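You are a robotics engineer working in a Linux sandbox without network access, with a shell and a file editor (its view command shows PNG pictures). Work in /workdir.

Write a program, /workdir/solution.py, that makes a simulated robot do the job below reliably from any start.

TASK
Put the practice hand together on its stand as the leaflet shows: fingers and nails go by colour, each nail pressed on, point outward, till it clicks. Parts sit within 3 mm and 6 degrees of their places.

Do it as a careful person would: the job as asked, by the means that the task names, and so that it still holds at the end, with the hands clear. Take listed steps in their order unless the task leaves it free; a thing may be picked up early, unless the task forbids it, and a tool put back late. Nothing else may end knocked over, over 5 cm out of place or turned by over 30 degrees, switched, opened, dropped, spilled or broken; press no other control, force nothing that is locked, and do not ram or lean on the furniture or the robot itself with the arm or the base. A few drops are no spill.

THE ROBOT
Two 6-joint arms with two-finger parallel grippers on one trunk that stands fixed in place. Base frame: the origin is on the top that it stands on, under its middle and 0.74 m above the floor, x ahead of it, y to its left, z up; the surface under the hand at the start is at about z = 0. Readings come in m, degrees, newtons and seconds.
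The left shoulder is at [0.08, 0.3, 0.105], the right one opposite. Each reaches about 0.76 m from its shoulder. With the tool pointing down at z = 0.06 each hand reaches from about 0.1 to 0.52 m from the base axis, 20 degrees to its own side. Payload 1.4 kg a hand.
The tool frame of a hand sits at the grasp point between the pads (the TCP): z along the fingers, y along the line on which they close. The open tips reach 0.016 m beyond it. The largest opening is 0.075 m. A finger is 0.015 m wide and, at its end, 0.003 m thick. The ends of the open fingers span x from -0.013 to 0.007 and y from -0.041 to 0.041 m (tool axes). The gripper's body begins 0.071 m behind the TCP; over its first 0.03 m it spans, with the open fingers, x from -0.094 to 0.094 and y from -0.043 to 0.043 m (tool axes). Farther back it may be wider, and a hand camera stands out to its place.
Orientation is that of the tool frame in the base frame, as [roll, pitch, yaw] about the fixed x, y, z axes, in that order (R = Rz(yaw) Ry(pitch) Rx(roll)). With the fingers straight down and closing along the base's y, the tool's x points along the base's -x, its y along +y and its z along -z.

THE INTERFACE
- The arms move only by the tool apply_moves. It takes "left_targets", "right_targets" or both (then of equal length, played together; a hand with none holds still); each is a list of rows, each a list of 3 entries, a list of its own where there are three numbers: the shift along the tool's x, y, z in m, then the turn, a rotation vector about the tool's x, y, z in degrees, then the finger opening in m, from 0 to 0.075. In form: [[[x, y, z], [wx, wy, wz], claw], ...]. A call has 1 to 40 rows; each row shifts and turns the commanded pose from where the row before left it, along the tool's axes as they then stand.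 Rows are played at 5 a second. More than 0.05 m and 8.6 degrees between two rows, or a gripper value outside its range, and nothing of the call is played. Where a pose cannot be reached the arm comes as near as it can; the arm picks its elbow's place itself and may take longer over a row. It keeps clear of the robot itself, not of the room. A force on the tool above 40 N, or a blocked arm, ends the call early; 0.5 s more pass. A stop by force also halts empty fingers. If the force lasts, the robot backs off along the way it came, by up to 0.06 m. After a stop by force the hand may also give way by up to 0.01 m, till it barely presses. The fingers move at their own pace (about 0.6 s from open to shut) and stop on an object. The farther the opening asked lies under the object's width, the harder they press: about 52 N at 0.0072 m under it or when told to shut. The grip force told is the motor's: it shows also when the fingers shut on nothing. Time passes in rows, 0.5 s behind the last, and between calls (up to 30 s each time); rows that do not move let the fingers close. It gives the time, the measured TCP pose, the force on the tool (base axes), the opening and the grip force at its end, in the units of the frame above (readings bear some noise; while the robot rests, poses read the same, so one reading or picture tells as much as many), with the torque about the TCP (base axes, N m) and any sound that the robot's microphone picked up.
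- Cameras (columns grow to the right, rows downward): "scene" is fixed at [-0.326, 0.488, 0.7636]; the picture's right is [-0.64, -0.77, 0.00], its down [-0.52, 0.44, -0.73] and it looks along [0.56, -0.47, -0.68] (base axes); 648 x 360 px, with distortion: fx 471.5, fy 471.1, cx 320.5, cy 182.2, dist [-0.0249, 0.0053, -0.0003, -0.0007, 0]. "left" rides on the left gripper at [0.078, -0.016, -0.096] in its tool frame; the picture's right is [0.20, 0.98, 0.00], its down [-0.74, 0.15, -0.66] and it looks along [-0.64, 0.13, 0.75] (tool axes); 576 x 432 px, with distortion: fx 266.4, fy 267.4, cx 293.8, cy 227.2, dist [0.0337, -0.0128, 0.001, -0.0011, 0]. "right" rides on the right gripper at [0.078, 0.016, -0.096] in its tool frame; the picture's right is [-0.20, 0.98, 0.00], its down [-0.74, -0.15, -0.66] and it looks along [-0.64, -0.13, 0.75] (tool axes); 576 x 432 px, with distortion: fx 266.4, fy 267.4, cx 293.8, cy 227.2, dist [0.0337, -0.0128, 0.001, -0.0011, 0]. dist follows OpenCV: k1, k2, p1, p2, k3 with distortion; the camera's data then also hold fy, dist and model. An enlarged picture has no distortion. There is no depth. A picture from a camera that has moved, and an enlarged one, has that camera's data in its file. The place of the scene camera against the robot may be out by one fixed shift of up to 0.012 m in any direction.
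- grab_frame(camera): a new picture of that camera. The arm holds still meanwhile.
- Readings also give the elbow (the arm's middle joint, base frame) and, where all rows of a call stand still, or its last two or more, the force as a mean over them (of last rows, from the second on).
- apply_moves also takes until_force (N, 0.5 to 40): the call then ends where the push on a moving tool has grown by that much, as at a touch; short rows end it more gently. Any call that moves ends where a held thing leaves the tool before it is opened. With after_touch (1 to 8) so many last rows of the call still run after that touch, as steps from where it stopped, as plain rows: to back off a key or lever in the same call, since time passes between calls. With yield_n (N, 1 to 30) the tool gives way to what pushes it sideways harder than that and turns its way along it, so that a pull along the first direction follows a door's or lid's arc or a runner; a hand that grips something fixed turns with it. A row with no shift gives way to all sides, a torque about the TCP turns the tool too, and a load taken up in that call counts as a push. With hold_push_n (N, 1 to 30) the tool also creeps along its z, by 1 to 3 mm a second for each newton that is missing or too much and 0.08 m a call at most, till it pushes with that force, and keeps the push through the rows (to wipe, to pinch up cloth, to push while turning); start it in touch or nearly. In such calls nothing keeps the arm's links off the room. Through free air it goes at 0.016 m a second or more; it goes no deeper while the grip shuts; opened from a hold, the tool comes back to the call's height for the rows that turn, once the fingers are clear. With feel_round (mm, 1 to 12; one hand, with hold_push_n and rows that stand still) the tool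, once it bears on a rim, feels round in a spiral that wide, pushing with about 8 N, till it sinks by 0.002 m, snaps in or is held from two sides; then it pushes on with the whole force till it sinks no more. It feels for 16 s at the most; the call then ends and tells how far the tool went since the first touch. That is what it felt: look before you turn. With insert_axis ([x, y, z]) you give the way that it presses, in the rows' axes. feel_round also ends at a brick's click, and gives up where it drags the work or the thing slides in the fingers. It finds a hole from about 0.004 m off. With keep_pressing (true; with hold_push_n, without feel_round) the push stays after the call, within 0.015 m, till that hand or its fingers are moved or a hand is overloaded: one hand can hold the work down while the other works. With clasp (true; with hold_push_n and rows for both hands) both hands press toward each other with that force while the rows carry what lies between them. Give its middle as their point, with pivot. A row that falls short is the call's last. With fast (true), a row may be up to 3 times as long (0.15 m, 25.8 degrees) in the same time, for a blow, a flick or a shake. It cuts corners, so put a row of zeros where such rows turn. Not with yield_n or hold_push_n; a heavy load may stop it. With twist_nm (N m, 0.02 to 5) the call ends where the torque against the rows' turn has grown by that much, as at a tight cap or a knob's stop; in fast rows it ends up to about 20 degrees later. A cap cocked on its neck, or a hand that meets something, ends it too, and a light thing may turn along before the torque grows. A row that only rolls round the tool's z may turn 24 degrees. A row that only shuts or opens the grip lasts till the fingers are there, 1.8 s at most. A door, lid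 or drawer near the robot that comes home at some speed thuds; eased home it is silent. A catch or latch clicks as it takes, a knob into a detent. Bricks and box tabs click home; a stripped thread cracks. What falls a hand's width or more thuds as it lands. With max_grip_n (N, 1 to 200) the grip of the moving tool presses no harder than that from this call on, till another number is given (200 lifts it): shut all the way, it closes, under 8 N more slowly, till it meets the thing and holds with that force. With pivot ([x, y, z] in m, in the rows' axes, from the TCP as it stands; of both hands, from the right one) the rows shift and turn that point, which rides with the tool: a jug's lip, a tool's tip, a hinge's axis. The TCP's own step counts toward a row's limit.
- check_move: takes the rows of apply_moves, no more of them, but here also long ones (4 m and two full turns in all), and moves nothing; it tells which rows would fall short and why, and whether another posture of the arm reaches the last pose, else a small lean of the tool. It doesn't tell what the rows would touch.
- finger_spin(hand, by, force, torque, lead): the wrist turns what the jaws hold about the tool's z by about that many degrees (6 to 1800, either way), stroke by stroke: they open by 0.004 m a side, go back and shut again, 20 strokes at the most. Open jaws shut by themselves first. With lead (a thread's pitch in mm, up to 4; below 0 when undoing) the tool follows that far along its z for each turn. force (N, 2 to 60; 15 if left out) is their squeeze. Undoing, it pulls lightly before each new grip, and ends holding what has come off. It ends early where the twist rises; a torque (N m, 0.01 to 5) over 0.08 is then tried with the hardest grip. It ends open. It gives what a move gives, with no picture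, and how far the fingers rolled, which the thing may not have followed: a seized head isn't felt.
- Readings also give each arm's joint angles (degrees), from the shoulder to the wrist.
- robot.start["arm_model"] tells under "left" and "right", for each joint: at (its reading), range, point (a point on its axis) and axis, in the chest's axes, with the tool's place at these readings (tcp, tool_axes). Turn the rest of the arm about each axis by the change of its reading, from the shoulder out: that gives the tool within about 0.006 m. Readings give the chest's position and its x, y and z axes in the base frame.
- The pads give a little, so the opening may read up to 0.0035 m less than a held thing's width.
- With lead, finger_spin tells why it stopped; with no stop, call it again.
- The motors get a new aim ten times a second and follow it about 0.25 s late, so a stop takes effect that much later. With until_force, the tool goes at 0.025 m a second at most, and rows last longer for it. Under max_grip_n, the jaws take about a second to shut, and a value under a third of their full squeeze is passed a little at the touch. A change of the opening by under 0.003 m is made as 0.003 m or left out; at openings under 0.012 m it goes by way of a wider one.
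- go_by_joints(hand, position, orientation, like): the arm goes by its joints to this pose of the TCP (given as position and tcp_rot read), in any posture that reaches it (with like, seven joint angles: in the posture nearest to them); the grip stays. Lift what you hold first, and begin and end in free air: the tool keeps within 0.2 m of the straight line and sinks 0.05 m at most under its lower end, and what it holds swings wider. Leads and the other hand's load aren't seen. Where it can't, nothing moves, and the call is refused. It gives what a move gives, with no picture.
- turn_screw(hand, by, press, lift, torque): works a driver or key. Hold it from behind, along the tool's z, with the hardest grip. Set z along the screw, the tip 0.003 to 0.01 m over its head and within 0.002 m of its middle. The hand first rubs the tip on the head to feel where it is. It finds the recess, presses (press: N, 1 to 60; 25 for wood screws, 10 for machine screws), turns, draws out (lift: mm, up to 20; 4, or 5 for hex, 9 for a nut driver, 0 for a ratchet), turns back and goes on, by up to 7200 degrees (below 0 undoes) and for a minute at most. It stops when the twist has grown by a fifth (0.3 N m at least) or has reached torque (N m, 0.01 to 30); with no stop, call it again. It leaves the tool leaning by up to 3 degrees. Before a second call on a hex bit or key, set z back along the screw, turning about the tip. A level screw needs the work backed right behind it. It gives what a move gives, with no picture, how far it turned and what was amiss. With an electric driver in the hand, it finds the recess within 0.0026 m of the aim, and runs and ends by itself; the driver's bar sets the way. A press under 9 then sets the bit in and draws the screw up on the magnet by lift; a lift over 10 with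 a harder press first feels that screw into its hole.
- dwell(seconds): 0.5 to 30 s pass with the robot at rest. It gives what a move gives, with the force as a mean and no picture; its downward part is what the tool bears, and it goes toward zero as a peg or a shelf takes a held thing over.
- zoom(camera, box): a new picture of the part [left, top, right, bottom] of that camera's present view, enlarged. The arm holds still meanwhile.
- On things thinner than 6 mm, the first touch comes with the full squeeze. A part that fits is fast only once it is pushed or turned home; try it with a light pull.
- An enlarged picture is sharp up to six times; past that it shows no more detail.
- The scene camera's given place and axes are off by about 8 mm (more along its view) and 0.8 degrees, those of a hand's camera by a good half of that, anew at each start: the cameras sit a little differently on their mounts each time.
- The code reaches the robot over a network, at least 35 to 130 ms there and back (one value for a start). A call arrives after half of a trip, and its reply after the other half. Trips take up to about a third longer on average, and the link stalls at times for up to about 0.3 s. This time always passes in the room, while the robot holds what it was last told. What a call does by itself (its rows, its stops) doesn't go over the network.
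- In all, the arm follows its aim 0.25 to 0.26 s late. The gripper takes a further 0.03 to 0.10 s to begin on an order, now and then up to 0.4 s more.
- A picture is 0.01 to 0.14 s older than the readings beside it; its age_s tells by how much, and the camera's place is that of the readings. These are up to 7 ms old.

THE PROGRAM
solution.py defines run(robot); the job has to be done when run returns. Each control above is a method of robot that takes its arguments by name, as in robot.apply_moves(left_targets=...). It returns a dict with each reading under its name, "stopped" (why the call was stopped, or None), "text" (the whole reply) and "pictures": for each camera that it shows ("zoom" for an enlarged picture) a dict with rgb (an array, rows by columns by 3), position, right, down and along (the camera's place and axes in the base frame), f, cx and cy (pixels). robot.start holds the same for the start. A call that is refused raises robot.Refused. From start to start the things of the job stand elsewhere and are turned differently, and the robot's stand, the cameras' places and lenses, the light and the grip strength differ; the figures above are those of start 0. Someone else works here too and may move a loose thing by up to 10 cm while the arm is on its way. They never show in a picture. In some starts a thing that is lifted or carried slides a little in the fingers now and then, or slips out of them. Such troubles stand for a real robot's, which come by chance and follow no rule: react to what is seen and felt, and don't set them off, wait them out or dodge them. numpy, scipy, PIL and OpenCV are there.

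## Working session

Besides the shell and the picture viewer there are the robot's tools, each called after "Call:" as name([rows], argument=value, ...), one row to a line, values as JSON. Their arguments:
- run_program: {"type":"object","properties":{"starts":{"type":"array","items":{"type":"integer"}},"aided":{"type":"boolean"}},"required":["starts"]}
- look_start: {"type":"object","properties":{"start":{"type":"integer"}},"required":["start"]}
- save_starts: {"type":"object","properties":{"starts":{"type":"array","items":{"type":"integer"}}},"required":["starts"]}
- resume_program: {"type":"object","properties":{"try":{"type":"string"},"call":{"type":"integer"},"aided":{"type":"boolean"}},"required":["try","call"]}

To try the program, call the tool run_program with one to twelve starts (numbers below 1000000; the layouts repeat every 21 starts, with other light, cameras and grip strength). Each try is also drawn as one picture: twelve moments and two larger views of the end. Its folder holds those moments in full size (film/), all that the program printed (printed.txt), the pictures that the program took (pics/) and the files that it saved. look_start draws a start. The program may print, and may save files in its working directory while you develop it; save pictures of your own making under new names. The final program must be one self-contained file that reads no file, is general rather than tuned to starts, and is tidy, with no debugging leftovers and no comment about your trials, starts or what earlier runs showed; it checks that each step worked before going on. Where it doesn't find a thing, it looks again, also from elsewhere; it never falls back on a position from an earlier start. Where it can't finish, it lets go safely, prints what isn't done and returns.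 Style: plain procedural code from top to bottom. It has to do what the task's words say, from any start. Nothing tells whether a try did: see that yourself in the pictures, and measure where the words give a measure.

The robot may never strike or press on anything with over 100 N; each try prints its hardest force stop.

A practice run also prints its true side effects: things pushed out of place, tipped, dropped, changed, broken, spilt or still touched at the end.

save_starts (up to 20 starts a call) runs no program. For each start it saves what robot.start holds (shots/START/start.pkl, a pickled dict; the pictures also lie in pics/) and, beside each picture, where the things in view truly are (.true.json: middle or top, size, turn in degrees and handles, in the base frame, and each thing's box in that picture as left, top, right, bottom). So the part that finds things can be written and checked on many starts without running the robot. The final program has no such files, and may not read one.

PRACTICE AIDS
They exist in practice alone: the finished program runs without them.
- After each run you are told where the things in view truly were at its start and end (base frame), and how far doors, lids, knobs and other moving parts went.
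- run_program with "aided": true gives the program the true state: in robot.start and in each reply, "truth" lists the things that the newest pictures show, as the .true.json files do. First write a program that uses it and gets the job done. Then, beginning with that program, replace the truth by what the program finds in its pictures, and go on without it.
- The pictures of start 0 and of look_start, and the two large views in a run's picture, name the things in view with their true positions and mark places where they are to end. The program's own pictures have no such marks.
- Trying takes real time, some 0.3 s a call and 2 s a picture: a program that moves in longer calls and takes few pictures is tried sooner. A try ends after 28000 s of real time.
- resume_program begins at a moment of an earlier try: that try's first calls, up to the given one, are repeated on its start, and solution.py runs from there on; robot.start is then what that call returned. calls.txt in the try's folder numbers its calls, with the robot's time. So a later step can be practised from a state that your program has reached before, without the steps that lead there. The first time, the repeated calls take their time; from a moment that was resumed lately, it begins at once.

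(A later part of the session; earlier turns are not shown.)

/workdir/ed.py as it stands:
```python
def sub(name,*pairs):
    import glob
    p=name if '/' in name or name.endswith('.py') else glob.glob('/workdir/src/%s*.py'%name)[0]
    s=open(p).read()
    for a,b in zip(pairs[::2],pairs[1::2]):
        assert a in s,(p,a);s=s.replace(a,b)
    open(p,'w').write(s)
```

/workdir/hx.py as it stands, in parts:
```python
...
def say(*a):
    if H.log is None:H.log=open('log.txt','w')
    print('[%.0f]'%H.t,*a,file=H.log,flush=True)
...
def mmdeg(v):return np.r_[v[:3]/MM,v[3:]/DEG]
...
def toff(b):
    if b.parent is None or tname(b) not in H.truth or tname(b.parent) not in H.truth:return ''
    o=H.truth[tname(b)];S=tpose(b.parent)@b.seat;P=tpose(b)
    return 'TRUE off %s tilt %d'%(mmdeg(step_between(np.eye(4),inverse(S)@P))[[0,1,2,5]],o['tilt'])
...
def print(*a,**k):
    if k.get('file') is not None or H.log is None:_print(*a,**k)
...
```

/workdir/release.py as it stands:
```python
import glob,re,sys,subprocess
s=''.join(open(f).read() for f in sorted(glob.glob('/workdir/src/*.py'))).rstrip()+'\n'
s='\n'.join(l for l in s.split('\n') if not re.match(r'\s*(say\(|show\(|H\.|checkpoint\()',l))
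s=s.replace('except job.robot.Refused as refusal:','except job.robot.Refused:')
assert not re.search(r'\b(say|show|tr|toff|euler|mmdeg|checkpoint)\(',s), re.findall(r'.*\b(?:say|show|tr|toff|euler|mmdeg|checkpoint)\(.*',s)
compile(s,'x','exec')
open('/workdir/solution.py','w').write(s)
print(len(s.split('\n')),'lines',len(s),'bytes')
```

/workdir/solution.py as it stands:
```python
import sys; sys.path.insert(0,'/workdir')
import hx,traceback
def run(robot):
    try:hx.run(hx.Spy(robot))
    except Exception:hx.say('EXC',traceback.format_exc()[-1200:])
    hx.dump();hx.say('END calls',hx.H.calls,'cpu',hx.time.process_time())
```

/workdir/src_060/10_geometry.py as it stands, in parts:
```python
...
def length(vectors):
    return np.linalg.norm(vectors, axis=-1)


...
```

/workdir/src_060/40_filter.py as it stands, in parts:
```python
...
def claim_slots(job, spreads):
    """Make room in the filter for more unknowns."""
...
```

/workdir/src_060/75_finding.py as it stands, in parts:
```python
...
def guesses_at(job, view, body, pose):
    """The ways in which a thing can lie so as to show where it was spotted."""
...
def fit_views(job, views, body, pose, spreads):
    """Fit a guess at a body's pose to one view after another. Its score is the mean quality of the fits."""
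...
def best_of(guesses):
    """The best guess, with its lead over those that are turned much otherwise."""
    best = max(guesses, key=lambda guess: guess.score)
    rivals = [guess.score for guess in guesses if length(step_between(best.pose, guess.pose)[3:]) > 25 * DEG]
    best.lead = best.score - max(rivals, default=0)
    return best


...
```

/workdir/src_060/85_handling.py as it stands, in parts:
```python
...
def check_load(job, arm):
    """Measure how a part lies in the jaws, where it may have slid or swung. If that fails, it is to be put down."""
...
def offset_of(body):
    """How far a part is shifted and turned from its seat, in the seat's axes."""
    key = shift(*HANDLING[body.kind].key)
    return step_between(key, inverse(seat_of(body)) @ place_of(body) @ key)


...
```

```bash
cd /workdir; grep -al "EXC" runs/0[3-6]*/log.txt | tr '\n' ' '; echo; for f in $(grep -al "EXC" runs/0[3-6]*/log.txt); do grep -a -A25 "EXC" $f | grep -a "Error" | head -1 | cut -c1-150; done; cat src/10_geometry.py | head -40; cat src/74_spotting.py
```

```text
runs/041_start25/log.txt runs/054_start490/log.txt runs/055_start1008/log.txt runs/055_start1017/log.txt runs/055_start1021/log.txt runs/055_start1023/log.txt 
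AttributeError: 'NoneType' object has no attribute 'pose'
AttributeError: 'NoneType' object has no attribute 'pose'
TypeError: spoil() missing 1 required positional argument: 'target'
TypeError: spoil() missing 1 required positional argument: 'target'
TypeError: spoil() missing 1 required positional argument: 'target'
TypeError: spoil() missing 1 required positional argument: 'target'
"""Put the practice hand together on its stand: palm, then fingers, then nails.

Poses are 4x4 matrices in metres. One Kalman filter holds the arms' joint errors, the
cameras' mounts and the poses of all things; every picture of a known shape refines it.
"""
from types import SimpleNamespace as Record

import cv2
import numpy as np
from scipy.interpolate import PchipInterpolator
from scipy.linalg import block_diag
from scipy.ndimage import grey_dilation
from scipy.spatial import ConvexHull
from scipy.spatial.transform import Rotation

MM = 0.001
DEG = np.pi / 180
X, Y, Z = 0, 1, 2
UP = np.array([0.0, 0.0, 1.0])


class Setback(Exception):
    """A step did not go as planned. The job looks again and goes on from what it finds."""


# ---------------------------------------------------------------- geometry

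def shift(x=0.0, y=0.0, z=0.0):
    x, y, z = np.broadcast_arrays(x, y, z)
    pose = np.tile(np.eye(4), x.shape + (1, 1))
    pose[..., :3, 3] = np.stack([x, y, z], -1)
    return pose


def spin(axis, angle):
    angle = np.asarray(angle, float)
    pose = np.tile(np.eye(4), angle.shape + (1, 1))
    a, b = (axis + 1) % 3, (axis + 2) % 3
    pose[..., a, a] = pose[..., b, b] = np.cos(angle)
    pose[..., b, a] = np.sin(angle)


# ---------------------------------------------------------------- spotting things by their colours

# By sort of surface: its hue, how far that may be off, and its least and most saturation.
HUES = {"red": (358, 13, 0.5, 1), "yellow": (46, 11, 0.48, 1), "green": (143, 25, 0.38, 1), "blue": (219, 18, 0.45, 1),
        "purple": (277, 22, 0.35, 1), "skin": (21, 12, 0.17, 0.68), "table": (112, 50, 0.07, 0.33)}
TABLE_TINT = np.array([-0.14, 0, -0.16])


def rays_of(view, pixels):
    """The directions, in the base's axes, in which pixels look."""
    flat = (pixels - view.centre) / view.focal
    return unit(np.concatenate([flat, np.ones(flat.shape[:-1] + (1,))], -1)) @ view.pose[:3, :3].T


def on_level(eye, rays, heights):
    """Where rays from an eye come down to heights."""
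    return eye + rays * ((heights - eye[Z]) / np.minimum(rays[..., Z], -0.02))[..., None]


def hidden_by_arms(job, view, step=8):
    """Which pixels of a view look at an arm or at what it holds."""
    columns, rows = (np.arange(step / 2, size, step) for size in view.size)
    eye, rays = view.pose[:3, 3], rays_of(view, np.stack(combinations(rows, columns)[::-1], -1))
    hidden = ~in_sight(job, eye, on_level(eye, rays, 0), [body for body in job.bodies if not body.hand], 3 * MM)
    for arm in job.arms:
        balls = arm_balls(arm, arm.q)[0][:-7 if arm is view.camera.hand else None] - eye
        hidden |= (rays @ balls.T > np.sqrt(np.maximum(length(balls) ** 2 - LINK_RADIUS ** 2, 0))).any(-1)
    return cv2.resize(hidden.reshape(len(rows), -1).astype(np.uint8), view.size.tolist(), interpolation=cv2.INTER_NEAREST) > 0


def balance_camera(view, pixels):
    """Take a camera's colour cast and brightness from those of some pixels that show the green table."""
    tints = np.log((pixels + 1e-3) / (pixels[:, 1:2] + 1e-3))
    table = (tints.sum(1) < -0.17) & (tints[:, 0] < 0.03) & (tints > -0.5).all(1) & (pixels[:, 1] > 0.22) & (pixels[:, 1] < 0.93)
    if table.mean() > 0.15:
        view.camera.gains = np.exp(TABLE_TINT - np.median(tints[table], 0)).astype(np.float32)
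        view.camera.brightness = np.median(pixels[table, 1])


def signs_in(job, view):
    """For each sort of surface a picture that is 1 where it shows, -1 where it does not, and 0 where that is open."""
    shows = ~hidden_by_arms(job, view)
    balance_camera(view, view.image[::5, ::5][shows[::5, ::5]])
    hue, saturation, value = cv2.split(cv2.cvtColor(view.image * view.camera.gains, cv2.COLOR_RGB2HSV))
    value /= view.camera.brightness
    sorts = {sort: (np.abs((hue - middle + 180) % 360 - 180) < off) & (saturation > least) & (saturation <= most) & (value > 0.25)
             for sort, (middle, off, least, most) in HUES.items()}
    sorts["dark"] = (value < 0.4) | (value < 0.68) & ~sorts["table"] & (saturation < 0.35)
    sorts["bright"] = (value > 0.8) & (saturation < 0.2) & ~sorts["table"]
    signs = {sort: cv2.GaussianBlur((2 * mask.astype(np.float32) - 1) * shows, (0, 0), 1) for sort, mask in sorts.items()}
    for sign in signs.values():
        sign[[0, -1]] = sign[:, [0, -1]] = 0
    return signs


def rub_out(view, signs, body, pose):
    """Take the leaflet, or a part's coloured marks, out of the signs, so that nothing else is taken for them."""
    patches = [(part.corners, [part.sort]) for part in body.shape.marks if part.sort in COLOURS]
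    for corners, sorts in [(body.shape.corners, signs)] if body.kind == "leaflet" else patches:
        seen = carry(inverse(view.pose) @ pose, corners)
        if seen[:, Z].min() > 0.02:
            hull = cv2.convexHull(project(view, seen).astype(np.int32))
            for sort in sorts:
                cv2.fillConvexPoly(signs[sort], hull, 0)
                cv2.polylines(signs[sort], [hull], True, 0, int(6 * MM * view.focal / seen[:, Z].mean()) + 1)


def likeness(view, signs, probes, poses):
    """How well a view bears out some groups of probes at each of many poses, from -1 to 1."""
    before_camera = (inverse(view.pose) @ poses).astype(np.float32)
    groups = [group.sign * sample(signs[group.sort], project(view, carry(before_camera, group.points))) for group in probes]
    scores = [group.mean(-1) / np.maximum((group != 0).mean(-1), 0.7) for group in groups]
    return 0.7 * np.mean(scores, 0) + 0.3 * np.min(scores, 0)


def spot(job, view, signs, body, tilt=0.0):
    """The pose of a body that a view bears out best, and how well. It may be tilted by some degrees."""
    probes, size = body.shape.probes, radius_of(body)
    _, blobs, stats, _ = cv2.connectedComponentsWithStats((signs[probes[0].sort] > 0.5).astype(np.uint8))
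    if not blobs.any():
        return None, 0.0
    count, chances = int(4e5 * size), np.maximum(stats[blobs[blobs > 0], cv2.CC_STAT_AREA], 100) ** -0.8
    pixels = job.random.choice(np.argwhere(blobs)[:, ::-1], count, p=chances / chances.sum())
    poses = spin(Z, job.random.uniform(-np.pi, np.pi, count)) @ rests_of(body)[0]
    points = carry(poses, job.random.choice(probes[0].points, (count, 1)))[:, 0]
    poses[:, :3, 3] += on_level(view.pose[:3, 3], rays_of(view, pixels), points[:, Z]) - points
    poses = poses[job.table[cells_of(poses[:, :3, 3], FINE)]]
    if not len(poses):
        return None, 0.0
    for share in np.geomspace(1, 0.15, 7):
        scores = likeness(view, signs, probes[:2] if share > 0.6 else probes, poses)
        kept = poses[np.argsort(-scores)[:int(40 * share)]]
        steps = job.random.normal(0, share, (30 * len(kept), 6)) * (size / 8, size / 8, 0, tilt * DEG, tilt * DEG, 0.15)
        poses = np.vstack([kept, nudged(np.repeat(kept, 30, 0), steps)])
    scores = likeness(view, signs, probes, poses)
    return poses[scores.argmax()], scores.max()


def hull_map(points, margin):
    """Which fine cells lie within a margin of the convex hull of points."""
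    inside = np.zeros(map_points(FINE).shape[:2], np.uint8)
    cv2.fillConvexPoly(inside, cv2.convexHull(np.stack(cells_of(points, FINE)[::-1], -1)), 1)
    return cv2.distanceTransform(1 - inside, cv2.DIST_L2, 5) * FINE <= margin


def map_table(job, view, signs):
    """Widen the table, as far as it is known, by the green that a view shows from not too flat an angle."""
    points = map_points(FINE)
    green = (sample(signs["table"], pixels_of(view, points)) > 0.9) & (unit(view.pose[:3, 3] - points)[..., Z] > 0.4)
    green &= np.min([length(points - arm.foot) for arm in job.arms], 0) < 0.9
    green = cv2.morphologyEx(green.astype(np.uint8), cv2.MORPH_OPEN, disc(8)[1], borderValue=0) > 0
    job.table = hull_map(points[green | job.table], 0)
    job.table[[0, -1]] = job.table[:, [0, -1]] = False


def map_free_space(job, found=None):
    """Once the leaflet is found, nothing else that is tall is taken to stand among the parts or close round them.

    Behind the leaflet there may be a wall.
    """
    if found is not None and found is not job.leaflet:
        job.ground.append(corners_of(found))
    feet = np.array([arm.foot for arm in job.arms])
    job.known, job.walled = hull_map(feet, 0.12), False
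    if job.ground and job.leaflet.pose is not None:
        job.known = hull_map(np.vstack(job.ground), 0.2) | hull_map(np.vstack(job.ground + [feet]), 0.12)
        hands = [links(arm.base, PERCH)[-1][:3, 3] for arm in job.arms]
        in_use = np.vstack(job.ground + hands + [feet, carry(job.leaflet.pose, [(-0.12, 0, 0), (0.12, 0, 0)])])
        job.walled = (carry(inverse(job.leaflet.pose), map_points(FINE))[..., Y] > 0) & ~hull_map(in_use, 0.115)
```

```bash
cd /workdir; for f in runs/041_start25/log.txt runs/054_start490/log.txt; do grep -a -A25 "EXC" $f | grep -a "File\|Error" | cut -c1-110 | tail -5; done
```

```text
  File "/workdir/v/all.py", line 2212, in persist
  File "/workdir/v/all.py", line 2174, in advance
  File "/workdir/v/all.py", line 2192, in move
  File "/workdir/v/all.py", line 1955, in deliver
AttributeError: 'NoneType' object has no attribute 'pose'
  File "solution.py", line 22, in run
  File "solution.py", line 8, in peek
AttributeError: 'NoneType' object has no attribute 'pose'
```

```bash
cd /workdir; python3 - <<'E'
from ed import sub
sub('80','''        blind = np.where(in_front, 0.2 + 3 * np.maximum(tilts / (9 * DEG) + 1, 0) ** 2, 0.6 * np.maximum(tilts / (9 * DEG) - 0.45, 0) ** 2)
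''','''        too_high = np.maximum(tilts / DEG - np.where(in_front, -9, 4), 0) / 9
        blind = np.where(in_front, 0.2 + 3 * too_high ** 2, 0.6 * too_high ** 2)
''')
sub('85','''    level = check_load(job, arm) and length(offset_of(arm.load)[3:5]) < 5 * DEG
    say('level', level, mmdeg(offset_of(arm.load)), toff(arm.load))
    return level
''','''    return check_load(job, arm) and length(offset_of(arm.load)[3:5]) < 5 * DEG
''')
sub('95','''        except (Setback, job.robot.Refused) as setback:
            print(f"Setback: {setback}.")
''','''        except (Setback, job.robot.Refused, ValueError) as setback:
            print(f"Setback after {job.time:.0f} s: {setback}.")
''')
sub('95','''    """Repeat a step until it reports that it is done, freeing the hands after each setback."""
''','''    """Repeat a step until it reports that it is done, freeing the hands after each setback.

    A refused call, or a computation that has no solution, is a setback too.
    """
''')
E
python3 release.py; awk 'length>135' solution.py | cut -c1-100; cat q34.py | head -30
```

```text
2680 lines 133127 bytes
        guess = best_of([fit_views(job, [view], body, start, spreads) for start in guesses_at(job, v
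                 slots=claim_slots(job, np.r_[BIAS_SPREAD, SLACK_SPREAD, FOOTING_SPREAD]), load=None
"per-nail press table"
import sys,glob,re
import numpy as np
def vec(s):return np.array([float(x) for x in s.split()])
for d in sorted(glob.glob('runs/%s_start*'%sys.argv[1])):
    out=[]
    for l in open(d+'/log.txt',errors='ignore').read().split('\n'):
        m=re.match(r'\[(\d+)\] +(.*)',l)
        if not m:continue
        t,s=int(m[1]),m[2];v=re.findall(r'\[([^\]]*)\]',s)
        if s.startswith('before'):out.append('%d (%.1f %.1f)'%(t,*vec(v[1])[:2]));z0=vec(v[0])[2]
        elif s.startswith('step'):out[-1]+=' %s:%.0f/%s%s'%(s.split()[1][:2],vec(v[1])[2]-.8,s.split()[-1],'*' if 'True' in s else '')
        elif s.startswith('level'):out[-1]+=' %s%.0f'%('L' if 'True' in s else 'ASKEW',np.hypot(*vec(v[0])[3:5]))
        elif s.startswith('press_home'):
            if not out:out.append(str(t))
            out[-1]+=' HOME'
        elif s.startswith('STOPPED') and 'limit' in s and out:out.append('%d STOP %s'%(t,re.search(r'at (\d+) N',s)[1]))
        elif s.startswith('DONE') and 'nail' in s and out and not out[-1].endswith(']') and not out[-1].endswith(';'):out[-1]+=' => %s t%s y%.0f;'%(s.split()[1][:3],s.split()[-1],vec(v[0])[3])
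    print(d[-4:]);print('\n'.join('  '+o[:170] for o in out[:int(sys.argv[2]) if len(sys.argv)>2 else 12]))
```

```bash
cd /workdir; ls runs/060_start1057 | grep -v "^f[0-9]*.jpg\|^ck" ; ls runs/060_start1057/film | head -20; ls runs/060_start1057/pics | tail -4; du -sh runs; df -h /workdir | tail -1; python3 - <<'E'
from ed import sub
sub('75','''        guess = best_of([fit_views(job, [view], body, start, spreads) for start in guesses_at(job, view, body, pose) if start[Z, Z] > 0.9])
''','''        upright = [start for start in guesses_at(job, view, body, pose) if start[Z, Z] > 0.9]
        guess = best_of([fit_views(job, [view], body, start, spreads) for start in upright])
''')
sub('90','''                 slots=claim_slots(job, np.r_[BIAS_SPREAD, SLACK_SPREAD, FOOTING_SPREAD]), load=None, width=0.0, gape=opening, misses=0, tried=None, failures=[],
                 angles=start[side + "_joint angles"])
''','''                 slots=claim_slots(job, np.r_[BIAS_SPREAD, SLACK_SPREAD, FOOTING_SPREAD]), angles=start[side + "_joint angles"],
                 load=None, width=0.0, gape=opening, misses=0, tried=None, failures=[])
''')
E
python3 release.py; cp solution.py release_4.py; cp -r src src_061
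```

```text
calls.txt
film
film.png
log.txt
misses.npy
obs.pkl
pics
printed.txt
solution.py
00_0s.png
01_59s.png
02_101s.png
03_185s.png
04_312s.png
05_439s.png
06_671s.png
07_869s.png
08_1075s.png
09_1323s.png
10_1550s.png
11_1863s.png
998_zoom.json
998_zoom.png
999_zoom.json
999_zoom.png
13G	runs
/dev/vda        252G   15G   67G  19% /
2681 lines 133174 bytes
```

Call:
run_program(starts=[525,526,527,528,529,530,531,532,533,534,535,536])

```text
start 525: the program ran to its end; ended at 2113 s after 1731 calls; force stops 0; side effects: none; picture: runs/061_start525/film.png
truly, at the start (base frame, m): hand stand middle [0.361, 0.152, 0.015], turned -92.0 degrees; practice palm middle [0.232, 0.361, 0.011], turned -76.0 degrees; red ball thumb middle [0.146, 0.213, 0.008], turned 160.0 degrees; yellow ball finger middle [0.155, -0.029, 0.008], turned -75.0 degrees; green ball finger middle [0.227, -0.212, 0.008], turned -52.0 degrees; blue ball finger middle [0.256, 0.008, 0.008], turned 85.0 degrees; purple ball finger middle [0.096, -0.099, 0.008], turned 86.0 degrees; red almond nail middle [0.276, -0.124, 0.006], turned -138.0 degrees; yellow almond nail middle [0.446, -0.213, 0.006], turned 86.0 degrees; green almond nail middle [0.448, -0.027, 0.006], turned -69.0 degrees; blue almond nail middle [0.491, -0.132, 0.006], turned -138.0 degrees; purple almond nail middle [0.398, -0.103, 0.006], turned 114.0 degrees; tip holder middle [0.347, -0.105, 0.01], turned 90.0 degrees; leaflet middle [0.628, 0.22, 0.133], turned -86.0 degrees; tall glass middle [0.69, -0.399, 0.075], turned -90.0 degrees
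truly, at the end (base frame, m): hand stand middle [0.295, 0.168, 0.015], turned -93.0 degrees; practice palm middle [0.252, 0.168, 0.023], turned -93.0 degrees; red ball thumb middle [0.275, 0.228, 0.02], turned -30.0 degrees; yellow ball finger middle [0.345, 0.201, 0.02], turned -71.0 degrees; green ball finger middle [0.356, 0.169, 0.02], turned -89.0 degrees; blue ball finger middle [0.348, 0.136, 0.02], turned -105.0 degrees; purple ball finger middle [0.323, 0.11, 0.02], turned -126.0 degrees; red almond nail middle [0.287, 0.249, 0.023], turned -30.0 degrees; yellow almond nail middle [0.377, 0.212, 0.022], turned -72.0 degrees; green almond nail middle [0.395, 0.17, 0.022], turned -89.0 degrees; blue almond nail middle [0.381, 0.127, 0.023], turned -105.0 degrees; purple almond nail middle [0.345, 0.094, 0.022], turned -124.0 degrees
Setback after 223 s: the palm slipped out of the jaws.
Setback after 1064 s: the jaws missed the purple nail.
Setback after 1168 s: the purple nail is nowhere to be seen.
Setback after 1273 s: the purple nail is not where it was.
Setback after 1495 s: the purple finger is not where it was.
Setback after 1675 s: the right arm cannot reach.
Setback after 1779 s: something is in the way of the right hand.
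Setback after 1882 s: the purple nail is not where it was.
The hand is together.

start 526: the program ran to its end; ended at 1531 s after 1230 calls; force stops 0; side effects: none; picture: runs/061_start526/film.png
truly, at the start (base frame, m): hand stand middle [0.508, -0.066, 0.015], turned 9.0 degrees; practice palm middle [0.712, 0.081, 0.011], turned -6.0 degrees; red ball thumb middle [0.04, 0.122, 0.008], turned -101.0 degrees; yellow ball finger middle [0.3, 0.124, 0.008], turned 8.0 degrees; green ball finger middle [0.092, -0.014, 0.008], turned -22.0 degrees; blue ball finger middle [0.352, 0.148, 0.008], turned 15.0 degrees; purple ball finger middle [0.226, 0.085, 0.008], turned 3.0 degrees; red almond nail middle [0.336, 0.011, 0.006], turned -155.0 degrees; yellow almond nail middle [0.176, 0.032, 0.006], turned 51.0 degrees; green almond nail middle [0.377, 0.07, 0.006], turned 52.0 degrees; blue almond nail middle [0.277, -0.236, 0.006], turned 4.0 degrees; leaflet middle [0.58, -0.344, 0.133], turned 175.0 degrees; tip holder middle [0.245, -0.047, 0.01], turned 0.0 degrees
truly, at the end (base frame, m): hand stand middle [0.506, -0.066, 0.015], turned 10.0 degrees; practice palm middle [0.514, -0.108, 0.023], turned 10.0 degrees; red ball thumb middle [0.451, -0.099, 0.02], turned 73.0 degrees; yellow ball finger middle [0.461, -0.025, 0.02], turned 33.0 degrees; green ball finger middle [0.491, -0.006, 0.02], turned 14.0 degrees; blue ball finger middle [0.524, -0.008, 0.02], turned -2.0 degrees; purple ball finger middle [0.556, -0.025, 0.02], turned -22.0 degrees; red almond nail middle [0.427, -0.092, 0.022], turned 72.0 degrees; yellow almond nail middle [0.442, 0.004, 0.023], turned 30.0 degrees; green almond nail middle [0.482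, 0.032, 0.022], turned 15.0 degrees; blue almond nail middle [0.525, 0.028, 0.023], turned -3.0 degrees; purple almond nail middle [0.566, 0.0, 0.023], turned -21.0 degrees; leaflet middle [0.58, -0.344, 0.133], turned 175.0 degrees
Setback after 244 s: the right arm stopped short.
Setback after 273 s: something is in the way of the right hand.
Setback after 1138 s: something is in the way of the right hand.
Setback after 1192 s: something is in the way of the left hand.
Setback after 1206 s: something is in the way of the left hand.
The hand is together.

start 527: the program ran to its end; ended at 1699 s after 1342 calls; force stops 2, the hardest at 48 N; side effects: none; picture: runs/061_start527/film.png
truly, at the start (base frame, m): hand stand middle [0.494, -0.021, 0.015], turned -3.0 degrees; practice palm middle [0.744, -0.133, 0.011], turned 49.0 degrees; red ball thumb middle [0.187, 0.056, 0.008], turned -98.0 degrees; yellow ball finger middle [0.297, 0.069, 0.008], turned 108.0 degrees; green ball finger middle [0.135, 0.162, 0.008], turned 3.0 degrees; blue ball finger middle [0.415, 0.202, 0.008], turned 62.0 degrees; purple ball finger middle [0.211, 0.197, 0.008], turned 159.0 degrees; red almond nail middle [0.29, 0.0, 0.006], turned -93.0 degrees; green almond nail middle [0.346, -0.074, 0.02], turned -4.0 degrees; blue almond nail middle [0.287, -0.08, 0.011], turned -167.0 degrees; purple almond nail middle [0.236, -0.015, 0.006], turned -154.0 degrees; leaflet middle [0.446, -0.352, 0.133], turned -178.0 degrees; tip holder middle [0.254, -0.072, 0.01], turned -4.0 degrees
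truly, at the end (base frame, m): hand stand middle [0.508, -0.081, 0.015], turned -3.0 degrees; practice palm middle [0.507, -0.124, 0.023], turned -2.0 degrees; red ball thumb middle [0.447, -0.102, 0.02], turned 60.0 degrees; yellow ball finger middle [0.473, -0.032, 0.02], turned 20.0 degrees; green ball finger middle [0.506, -0.02, 0.02], turned 2.0 degrees; blue ball finger middle [0.538, -0.029, 0.02], turned -15.0 degrees; purple ball finger middle [0.565, -0.052, 0.02], turned -36.0 degrees; red almond nail middle [0.426, -0.09, 0.022], turned 59.0 degrees; yellow almond nail middle [0.461, 0.0, 0.022], turned 18.0 degrees; green almond nail middle [0.505, 0.019, 0.022], turned 0.0 degrees; blue almond nail middle [0.547, 0.005, 0.023], turned -16.0 degrees; purple almond nail middle [0.581, -0.03, 0.023], turned -36.0 degrees; leaflet middle [0.446, -0.352, 0.133], turned -178.0 degrees
Setback after 229 s: the right arm stopped short.
Setback after 266 s: the right arm stopped short.
Setback after 308 s: something is in the way of the left hand.
Setback after 392 s: the left arm stopped short.
Setback after 395 s: the left arm was held up.
Setback after 903 s: something is in the way of the left hand.
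The hand is together.

start 528: the program ran to its end; ended at 1243 s after 1027 calls; force stops 0; side effects: none; picture: runs/061_start528/film.png
truly, at the start (base frame, m): hand stand middle [0.34, -0.091, 0.015], turned 91.0 degrees; practice palm middle [0.126, 0.129, 0.011], turned -6.0 degrees; red ball thumb middle [0.333, -0.534, 0.008], turned 134.0 degrees; yellow ball finger middle [0.261, -0.27, 0.008], turned 26.0 degrees; green ball finger middle [0.157, -0.534, 0.008], turned -19.0 degrees; blue ball finger middle [0.169, -0.258, 0.008], turned 102.0 degrees; purple ball finger middle [0.244, -0.429, 0.008], turned 14.0 degrees; red almond nail middle [0.472, -0.32, 0.006], turned 30.0 degrees; yellow almond nail middle [0.461, -0.372, 0.006], turned -22.0 degrees; green almond nail middle [0.487, -0.264, 0.006], turned 7.0 degrees; blue almond nail middle [0.248, -0.348, 0.006], turned -155.0 degrees; purple almond nail middle [0.295, -0.445, 0.006], turned 51.0 degrees; tip holder middle [0.347, -0.355, 0.01], turned 90.0 degrees; leaflet middle [0.609, 0.003, 0.133], turned -89.0 degrees
truly, at the end (base frame, m): hand stand middle [0.34, -0.091, 0.015], turned 91.0 degrees; practice palm middle [0.382, -0.09, 0.023], turned 91.0 degrees; red ball thumb middle [0.363, -0.151, 0.02], turned 154.0 degrees; yellow ball finger middle [0.291, -0.128, 0.02], turned 111.0 degrees; green ball finger middle [0.278, -0.097, 0.02], turned 95.0 degrees; blue ball finger middle [0.286, -0.063, 0.02], turned 78.0 degrees; purple ball finger middle [0.307, -0.035, 0.02], turned 57.0 degrees; red almond nail middle [0.352, -0.173, 0.023], turned 152.0 degrees; yellow almond nail middle [0.259, -0.14, 0.023], turned 111.0 degrees; green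 almond nail middle [0.239, -0.101, 0.023], turned 96.0 degrees; blue almond nail middle [0.251, -0.056, 0.022], turned 76.0 degrees; purple almond nail middle [0.284, -0.02, 0.023], turned 57.0 degrees; tip holder middle [0.347, -0.355, 0.01], turned 90.0 degrees
Setback after 525 s: something is in the way of the right hand.
Setback after 537 s: something is in the way of the right hand.
Setback after 549 s: something is in the way of the right hand.
Setback after 560 s: something is in the way of the right hand.
The hand is together.

start 529: the program ran to its end; ended at 1903 s after 1511 calls; force stops 0; side effects: none; picture: runs/061_start529/film.png
truly, at the start (base frame, m): hand stand middle [0.511, 0.015, 0.015], turned 4.0 degrees; practice palm middle [0.752, 0.102, 0.011], turned -128.0 degrees; red ball thumb middle [0.159, -0.105, 0.008], turned 89.0 degrees; yellow ball finger middle [0.281, 0.048, 0.008], turned -6.0 degrees; green ball finger middle [0.081, 0.156, 0.008], turned 78.0 degrees; blue ball finger middle [0.346, 0.066, 0.008], turned 9.0 degrees; purple ball finger middle [0.198, 0.046, 0.008], turned -91.0 degrees; red almond nail middle [0.275, -0.052, 0.012], turned -36.0 degrees; yellow almond nail middle [0.09, 0.078, 0.006], turned 5.0 degrees; green almond nail middle [0.326, -0.104, 0.006], turned 92.0 degrees; blue almond nail middle [0.229, -0.143, 0.006], turned 173.0 degrees; purple almond nail middle [0.136, 0.026, 0.006], turned 14.0 degrees; leaflet middle [0.552, -0.259, 0.133], turned -176.0 degrees; tip holder middle [0.245, -0.047, 0.01], turned 0.0 degrees; art brush middle [-0.035, -0.405, 0.125], turned -85.0 degrees; art brush middle [-0.045, -0.412, 0.126], turned -82.0 degrees
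truly, at the end (base frame, m): hand stand middle [0.511, 0.014, 0.015], turned 4.0 degrees; practice palm middle [0.515, -0.028, 0.023], turned 5.0 degrees; red ball thumb middle [0.453, -0.013, 0.02], turned 68.0 degrees; yellow ball finger middle [0.47, 0.059, 0.02], turned 28.0 degrees; green ball finger middle [0.502, 0.075, 0.02], turned 8.0 degrees; blue ball finger middle [0.535, 0.071, 0.02], turned -9.0 degrees; purple ball finger middle [0.563, 0.051, 0.02], turned -27.0 degrees; red almond nail middle [0.43, -0.004, 0.023], turned 67.0 degrees; yellow almond nail middle [0.454, 0.09, 0.023], turned 28.0 degrees; green almond nail middle [0.496, 0.114, 0.023], turned 8.0 degrees; blue almond nail middle [0.541, 0.105, 0.022], turned -9.0 degrees; purple almond nail middle [0.575, 0.075, 0.022], turned -29.0 degrees; leaflet middle [0.552, -0.259, 0.133], turned -176.0 degrees
Setback after 145 s: something is in the way of the left hand.
Setback after 159 s: the jaws stand on the palm.
Setback after 374 s: something is in the way of the right hand.
Setback after 1578 s: something is in the way of the left hand.
Setback after 1588 s: the purple nail slipped out of the jaws.
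The hand is together.

start 530: the program ran to its end; ended at 1258 s after 900 calls; force stops 0; side effects: none; picture: runs/061_start530/film.png
truly, at the start (base frame, m): hand stand middle [0.291, 0.148, 0.015], turned -94.0 degrees; practice palm middle [0.331, 0.398, 0.011], turned -25.0 degrees; red ball thumb middle [0.127, -0.064, 0.008], turned 8.0 degrees; yellow ball finger middle [0.125, -0.002, 0.008], turned 89.0 degrees; green ball finger middle [0.24, -0.364, 0.008], turned -67.0 degrees; blue ball finger middle [0.234, -0.008, 0.008], turned 104.0 degrees; red almond nail middle [0.307, -0.125, 0.006], turned -9.0 degrees; yellow almond nail middle [0.437, -0.271, 0.006], turned 164.0 degrees; blue almond nail middle [0.375, -0.093, 0.011], turned 108.0 degrees; tip holder middle [0.37, -0.108, 0.01], turned 82.0 degrees; leaflet middle [0.56, 0.117, 0.133], turned -84.0 degrees; tall glass middle [0.64, -0.449, 0.075], turned -90.0 degrees
truly, at the end (base frame, m): hand stand middle [0.291, 0.148, 0.015], turned -94.0 degrees; practice palm middle [0.249, 0.15, 0.023], turned -95.0 degrees; red ball thumb middle [0.274, 0.209, 0.02], turned -33.0 degrees; yellow ball finger middle [0.343, 0.181, 0.02], turned -70.0 degrees; green ball finger middle [0.354, 0.148, 0.02], turned -88.0 degrees; blue ball finger middle [0.344, 0.115, 0.02], turned -106.0 degrees; purple ball finger middle [0.319, 0.09, 0.02], turned -125.0 degrees; red almond nail middle [0.287, 0.23, 0.023], turned -32.0 degrees; yellow almond nail middle [0.375, 0.192, 0.022], turned -70.0 degrees; green almond nail middle [0.393, 0.15, 0.022], turned -88.0 degrees; blue almond nail middle [0.378, 0.105, 0.023], turned -105.0 degrees; purple almond nail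 middle [0.342, 0.075, 0.023], turned -123.0 degrees
The hand is together.

start 531: the program ran to its end; ended at 2919 s after 1754 calls; force stops 0; side effects: none; picture: runs/061_start531/film.png
truly, at the start (base frame, m): hand stand middle [0.498, -0.061, 0.015], turned 1.0 degrees; practice palm middle [0.736, -0.002, 0.011], turned 46.0 degrees; red ball thumb middle [0.15, -0.21, 0.008], turned 40.0 degrees; yellow ball finger middle [0.384, 0.168, 0.008], turned 20.0 degrees; green ball finger middle [0.164, 0.081, 0.008], turned -179.0 degrees; blue ball finger middle [0.36, 0.056, 0.008], turned 3.0 degrees; purple ball finger middle [0.276, 0.128, 0.008], turned 83.0 degrees; red almond nail middle [0.291, -0.043, 0.02], turned 0.0 degrees; yellow almond nail middle [0.086, 0.0, 0.006], turned 163.0 degrees; green almond nail middle [0.316, -0.125, 0.006], turned -169.0 degrees; blue almond nail middle [0.245, -0.043, 0.02], turned 0.0 degrees; purple almond nail middle [0.277, 0.057, 0.006], turned 119.0 degrees; leaflet middle [0.455, -0.334, 0.133], turned -173.0 degrees; tip holder middle [0.245, -0.047, 0.01], turned 0.0 degrees
truly, at the end (base frame, m): hand stand middle [0.498, -0.061, 0.015], turned 1.0 degrees; practice palm middle [0.499, -0.104, 0.023], turned 2.0 degrees; red ball thumb middle [0.437, -0.086, 0.02], turned 64.0 degrees; yellow ball finger middle [0.458, -0.014, 0.02], turned 25.0 degrees; green ball finger middle [0.49, 0.0, 0.02], turned 5.0 degrees; blue ball finger middle [0.522, -0.005, 0.02], turned -10.0 degrees; purple ball finger middle [0.551, -0.028, 0.02], turned -31.0 degrees; red almond nail middle [0.416, -0.075, 0.023], turned 62.0 degrees; yellow almond nail middle [0.444, 0.016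, 0.022], turned 25.0 degrees; green almond nail middle [0.486, 0.039, 0.022], turned 5.0 degrees; blue almond nail middle [0.528, 0.029, 0.022], turned -9.0 degrees; purple almond nail middle [0.565, -0.005, 0.022], turned -32.0 degrees; leaflet middle [0.455, -0.334, 0.133], turned -173.0 degrees
 after 1828 s: the right arm stopped short.
Setback after 1843 s: the right arm stopped short.
Setback after 1854 s: the right arm stopped short.
Setback after 1867 s: the right arm stopped short.
Setback after 1879 s: the right arm stopped short.
Setback after 1892 s: the right arm stopped short.
Setback after 1905 s: the right arm stopped short.
Setback after 1917 s: the right arm stopped short.
Setback after 1931 s: the right arm stopped short.
Setback after 1943 s: the right arm stopped short.
Setback after 1955 s: the right arm stopped short.
Setback after 1969 s: the right arm stopped short.
Setback after 1983 s: the right arm stopped short.
Setback after 1995 s: the right arm stopped short.
Setback after 2008 s: the right arm stopped short.
Setback after 2020 s: the right arm stopped short.
Setback after 2032 s: the right arm stopped short.
Setback after 2046 s: the right arm stopped short.
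Setback after 2082 s: the purple nail slipped out of the jaws.
Setback after 2279 s: the right arm stopped short.
Setback after 2291 s: the right arm stopped short.
Setback after 2305 s: the right arm stopped short.
Setback after 2307 s: the right arm was held up.
Setback after 2318 s: the right arm stopped short.
Setback after 2332 s: the right arm stopped short.
Setback after 2344 s: the right arm stopped short.
Setback after 2356 s: the right arm stopped short.
Setback after 2367 s: the right arm stopped short.
Setback after 2379 s: the right arm stopped short.
Setback after 2390 s: the right arm stopped short.
Setback after 2402 s: the right arm stopped short.
Setback after 2413 s: the right arm stopped short.
Setback after 2425 s: the right arm stopped short.
Setback after 2438 s: the right arm stopped short.
Setback after 2449 s: the right arm stopped short.
Setback after 2460 s: the right arm stopped short.
Setback after 2472 s: the right arm stopped short.
Setback after 2483 s: the right arm stopped short.
Setback after 2496 s: the right arm stopped short.
Setback after 2507 s: the right arm stopped short.
Setback after 2519 s: the right arm stopped short.
Setback after 2530 s: the right arm stopped short.
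Setback after 2542 s: the right arm stopped short.
Setback after 2553 s: the right arm stopped short.
Setback after 2564 s: the right arm stopped short.
Setback after 2577 s: the right arm stopped short.
Setback after 2753 s: something is in the way of the left hand.
Setback after 2801 s: something is in the way of the right hand.
The hand is together.

start 532: the program ran to its end; ended at 1813 s after 1457 calls; force stops 1, the hardest at 40 N; side effects: none; picture: runs/061_start532/film.png
truly, at the start (base frame, m): hand stand middle [0.48, -0.054, 0.015], turned -1.0 degrees; practice palm middle [0.72, -0.03, 0.011], turned -162.0 degrees; red ball thumb middle [0.04, 0.078, 0.008], turned 95.0 degrees; yellow ball finger middle [0.289, 0.07, 0.008], turned 0.0 degrees; green ball finger middle [0.142, 0.179, 0.008], turned -53.0 degrees; blue ball finger middle [0.369, 0.141, 0.008], turned 115.0 degrees; purple ball finger middle [0.21, 0.059, 0.008], turned 169.0 degrees; red almond nail middle [0.293, 0.142, 0.006], turned -117.0 degrees; yellow almond nail middle [0.156, 0.01, 0.006], turned 57.0 degrees; green almond nail middle [0.339, 0.041, 0.006], turned -22.0 degrees; blue almond nail middle [0.238, -0.005, 0.006], turned 26.0 degrees; purple almond nail middle [0.174, -0.036, 0.005], turned -72.0 degrees; leaflet middle [0.59, -0.332, 0.133], turned 172.0 degrees; tip holder middle [0.217, -0.074, 0.01], turned -7.0 degrees
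truly, at the end (base frame, m): hand stand middle [0.479, -0.054, 0.015], turned 0.0 degrees; practice palm middle [0.48, -0.097, 0.023], turned 2.0 degrees; red ball thumb middle [0.419, -0.078, 0.02], turned 64.0 degrees; yellow ball finger middle [0.44, -0.007, 0.02], turned 24.0 degrees; green ball finger middle [0.472, 0.007, 0.02], turned 6.0 degrees; blue ball finger middle [0.506, 0.0, 0.02], turned -12.0 degrees; purple ball finger middle [0.533, -0.022, 0.02], turned -32.0 degrees; red almond nail middle [0.397, -0.068, 0.022], turned 64.0 degrees; yellow almond nail middle [0.427, 0.024, 0.022], turned 23.0 degrees; green almond nail middle [0.468, 0.045, 0.022], turned 7.0 degrees; blue almond nail middle [0.513, 0.035, 0.022], turned -14.0 degrees; purple almond nail middle [0.547, 0.001, 0.023], turned -34.0 degrees; leaflet middle [0.59, -0.332, 0.133], turned 172.0 degrees
Setback after 219 s: the jaws stand on the palm.
Setback after 590 s: the green finger is not where it was.
Setback after 650 s: something is in the way of the right hand.
Setback after 838 s: something is in the way of the right hand.
Setback after 879 s: something is in the way of the right hand.
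Setback after 1148 s: the yellow finger is not where it was.
Setback after 1597 s: the left arm stopped short.
The hand is together.

start 533: the program ran to its end; ended at 1119 s after 843 calls; force stops 0; side effects: none; picture: runs/061_start533/film.png
truly, at the start (base frame, m): hand stand middle [0.348, 0.148, 0.015], turned 83.0 degrees; practice palm middle [0.224, 0.454, 0.011], turned 153.0 degrees; red ball thumb middle [0.23, -0.118, 0.008], turned 44.0 degrees; yellow ball finger middle [0.251, -0.046, 0.008], turned -72.0 degrees; green ball finger middle [0.144, -0.245, 0.008], turned 21.0 degrees; blue ball finger middle [0.081, -0.02, 0.008], turned 10.0 degrees; purple ball finger middle [0.173, -0.039, 0.008], turned -173.0 degrees; red almond nail middle [0.381, -0.062, 0.006], turned -88.0 degrees; yellow almond nail middle [0.454, -0.121, 0.006], turned -83.0 degrees; blue almond nail middle [0.32, -0.158, 0.006], turned -103.0 degrees; purple almond nail middle [0.524, -0.086, 0.006], turned -152.0 degrees; leaflet middle [0.629, 0.271, 0.133], turned -85.0 degrees; tip holder middle [0.347, -0.105, 0.01], turned 90.0 degrees; tall glass middle [0.69, -0.399, 0.075], turned -90.0 degrees; art brush middle [0.705, -0.385, 0.125], turned 5.0 degrees; art brush middle [0.697, -0.418, 0.126], turned -72.0 degrees
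truly, at the end (base frame, m): hand stand middle [0.348, 0.148, 0.015], turned 83.0 degrees; practice palm middle [0.391, 0.143, 0.023], turned 82.0 degrees; red ball thumb middle [0.363, 0.086, 0.02], turned 144.0 degrees; yellow ball finger middle [0.296, 0.118, 0.02], turned 105.0 degrees; green ball finger middle [0.287, 0.152, 0.02], turned 87.0 degrees; blue ball finger middle [0.299, 0.183, 0.02], turned 69.0 degrees; purple ball finger middle [0.325, 0.208, 0.02], turned 50.0 degrees; red almond nail middle [0.349, 0.066, 0.023], turned 145.0 degrees; yellow almond nail middle [0.263, 0.109, 0.023], turned 105.0 degrees; green almond nail middle [0.248, 0.154, 0.022], turned 87.0 degrees; blue almond nail middle [0.266, 0.196, 0.022], turned 67.0 degrees; purple almond nail middle [0.304, 0.225, 0.023], turned 51.0 degrees
Setback after 974 s: the right arm cannot reach.
The hand is together.

start 534: the program ran to its end; ended at 1409 s after 1200 calls; force stops 1, the hardest at 40 N; side effects: none; picture: runs/061_start534/film.png
truly, at the start (base frame, m): hand stand middle [0.376, 0.197, 0.015], turned 40.0 degrees; practice palm middle [0.533, 0.365, 0.011], turned -67.0 degrees; red ball thumb middle [0.08, -0.123, 0.008], turned -158.0 degrees; yellow ball finger middle [0.164, 0.122, 0.008], turned 44.0 degrees; green ball finger middle [-0.026, 0.116, 0.008], turned -40.0 degrees; blue ball finger middle [0.189, 0.165, 0.008], turned 42.0 degrees; purple ball finger middle [0.138, 0.042, 0.008], turned 50.0 degrees; red almond nail middle [0.342, 0.009, 0.006], turned 21.0 degrees; yellow almond nail middle [0.081, -0.021, 0.006], turned 156.0 degrees; green almond nail middle [0.217, 0.058, 0.006], turned -174.0 degrees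; blue almond nail middle [0.313, -0.044, 0.006], turned 12.0 degrees; purple almond nail middle [0.346, -0.078, 0.006], turned 20.0 degrees; art brush middle [0.262, -0.452, 0.125], turned -40.0 degrees; art brush middle [0.259, -0.465, 0.126], turned -37.0 degrees; tall glass middle [0.242, -0.452, 0.075], turned -135.0 degrees; art brush middle [0.244, -0.473, 0.126], turned -85.0 degrees
truly, at the end (base frame, m): hand stand middle [0.376, 0.197, 0.015], turned 40.0 degrees; practice palm middle [0.404, 0.164, 0.023], turned 40.0 degrees; red ball thumb middle [0.344, 0.141, 0.02], turned 101.0 degrees; yellow ball finger middle [0.317, 0.21, 0.02], turned 60.0 degrees; green ball finger middle [0.332, 0.24, 0.02], turned 44.0 degrees; blue ball finger middle [0.361, 0.256, 0.02], turned 30.0 degrees; purple ball finger middle [0.398, 0.257, 0.02], turned 8.0 degrees; red almond nail middle [0.32, 0.136, 0.022], turned 102.0 degrees; blue almond nail middle [0.343, 0.287, 0.023], turned 29.0 degrees; purple almond nail middle [0.394, 0.284, 0.022], turned 10.0 degrees; art brush middle [0.262, -0.452, 0.125], turned -40.0 degrees; art brush middle [0.259, -0.465, 0.126], turned -37.0 degrees; art brush middle [0.244, -0.473, 0.126], turned -85.0 degrees; art brush middle [0.232, -0.47, 0.126], turned -117.0 degrees; tall glass middle [0.242, -0.452, 0.075], turned -135.0 degrees
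Setback after 163 s: the jaws missed the palm.
Setback after 378 s: the left arm stopped short.
Setback after 454 s: the left arm finds no free way.
The hand is together.

start 535: the program ran to its end; ended at 1343 s after 990 calls; force stops 0; side effects: none; picture: runs/061_start535/film.png
truly, at the start (base frame, m): hand stand middle [0.372, 0.131, 0.015], turned -84.0 degrees; practice palm middle [0.337, 0.381, 0.011], turned -68.0 degrees; red ball thumb middle [0.361, -0.351, 0.008], turned 87.0 degrees; yellow ball finger middle [0.219, -0.109, 0.008], turned 92.0 degrees; green ball finger middle [0.029, -0.118, 0.008], turned 86.0 degrees; blue ball finger middle [0.196, -0.04, 0.008], turned 73.0 degrees; purple ball finger middle [0.26, -0.203, 0.008], turned -53.0 degrees; red almond nail middle [0.266, -0.057, 0.006], turned -5.0 degrees; yellow almond nail middle [0.205, -0.319, 0.006], turned 170.0 degrees; green almond nail middle [0.439, -0.093, 0.006], turned 3.0 degrees; blue almond nail middle [0.399, -0.112, 0.006], turned -177.0 degrees; purple almond nail middle [0.343, -0.201, 0.02], turned 90.0 degrees; tip holder middle [0.347, -0.155, 0.01], turned 90.0 degrees; leaflet middle [0.654, 0.165, 0.133], turned -90.0 degrees; tall glass middle [0.69, -0.449, 0.075], turned -90.0 degrees; art brush middle [0.705, -0.435, 0.125], turned 5.0 degrees
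truly, at the end (base frame, m): hand stand middle [0.372, 0.131, 0.015], turned -84.0 degrees; practice palm middle [0.33, 0.126, 0.023], turned -84.0 degrees; red ball thumb middle [0.343, 0.188, 0.02], turned -21.0 degrees; yellow ball finger middle [0.417, 0.172, 0.02], turned -62.0 degrees; green ball finger middle [0.433, 0.141, 0.02], turned -81.0 degrees; blue ball finger middle [0.429, 0.108, 0.02], turned -98.0 degrees; purple ball finger middle [0.41, 0.079, 0.02], turned -116.0 degrees; red almond nail middle [0.352, 0.211, 0.023], turned -22.0 degrees; yellow almond nail middle [0.448, 0.188, 0.023], turned -61.0 degrees; green almond nail middle [0.471, 0.147, 0.022], turned -82.0 degrees; blue almond nail middle [0.464, 0.103, 0.023], turned -96.0 degrees; purple almond nail middle [0.434, 0.067, 0.023], turned -117.0 degrees
Setback after 594 s: something is in the way of the right hand.
The hand is together.

start 536: the program ran to its end; ended at 1226 s after 989 calls; force stops 0; side effects: none; picture: runs/061_start536/film.png
truly, at the start (base frame, m): hand stand middle [0.342, 0.127, 0.015], turned 96.0 degrees; practice palm middle [0.215, 0.363, 0.011], turned -43.0 degrees; red ball thumb middle [0.137, 0.159, 0.008], turned -165.0 degrees; yellow ball finger middle [0.207, -0.107, 0.008], turned -85.0 degrees; green ball finger middle [0.208, -0.314, 0.008], turned 154.0 degrees; blue ball finger middle [0.205, -0.049, 0.008], turned -58.0 degrees; purple ball finger middle [0.252, -0.157, 0.008], turned 103.0 degrees; red almond nail middle [0.428, -0.068, 0.006], turned -52.0 degrees; yellow almond nail middle [0.354, -0.289, 0.006], turned -170.0 degrees; green almond nail middle [0.277, -0.031, 0.006], turned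 -124.0 degrees; blue almond nail middle [0.295, -0.159, 0.006], turned 162.0 degrees; purple almond nail middle [0.215, -0.208, 0.006], turned -27.0 degrees; tip holder middle [0.343, -0.16, 0.01], turned 85.0 degrees; leaflet middle [0.656, 0.131, 0.133], turned -92.0 degrees; tall glass middle [0.69, -0.449, 0.075], turned -90.0 degrees; art brush middle [0.705, -0.435, 0.125], turned 5.0 degrees
truly, at the end (base frame, m): hand stand middle [0.342, 0.127, 0.015], turned 96.0 degrees; practice palm middle [0.384, 0.132, 0.023], turned 96.0 degrees; red ball thumb middle [0.371, 0.07, 0.02], turned 159.0 degrees; yellow ball finger middle [0.297, 0.085, 0.02], turned 118.0 degrees; green ball finger middle [0.281, 0.116, 0.02], turned 101.0 degrees; blue ball finger middle [0.285, 0.15, 0.02], turned 82.0 degrees; purple ball finger middle [0.304, 0.179, 0.02], turned 64.0 degrees; red almond nail middle [0.362, 0.047, 0.022], turned 160.0 degrees; yellow almond nail middle [0.267, 0.069, 0.022], turned 120.0 degrees; green almond nail middle [0.243, 0.108, 0.023], turned 100.0 degrees; blue almond nail middle [0.249, 0.155, 0.022], turned 84.0 degrees; purple almond nail middle [0.279, 0.19, 0.023], turned 66.0 degrees
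Setback after 159 s: the jaws missed the palm.
The hand is together.
```

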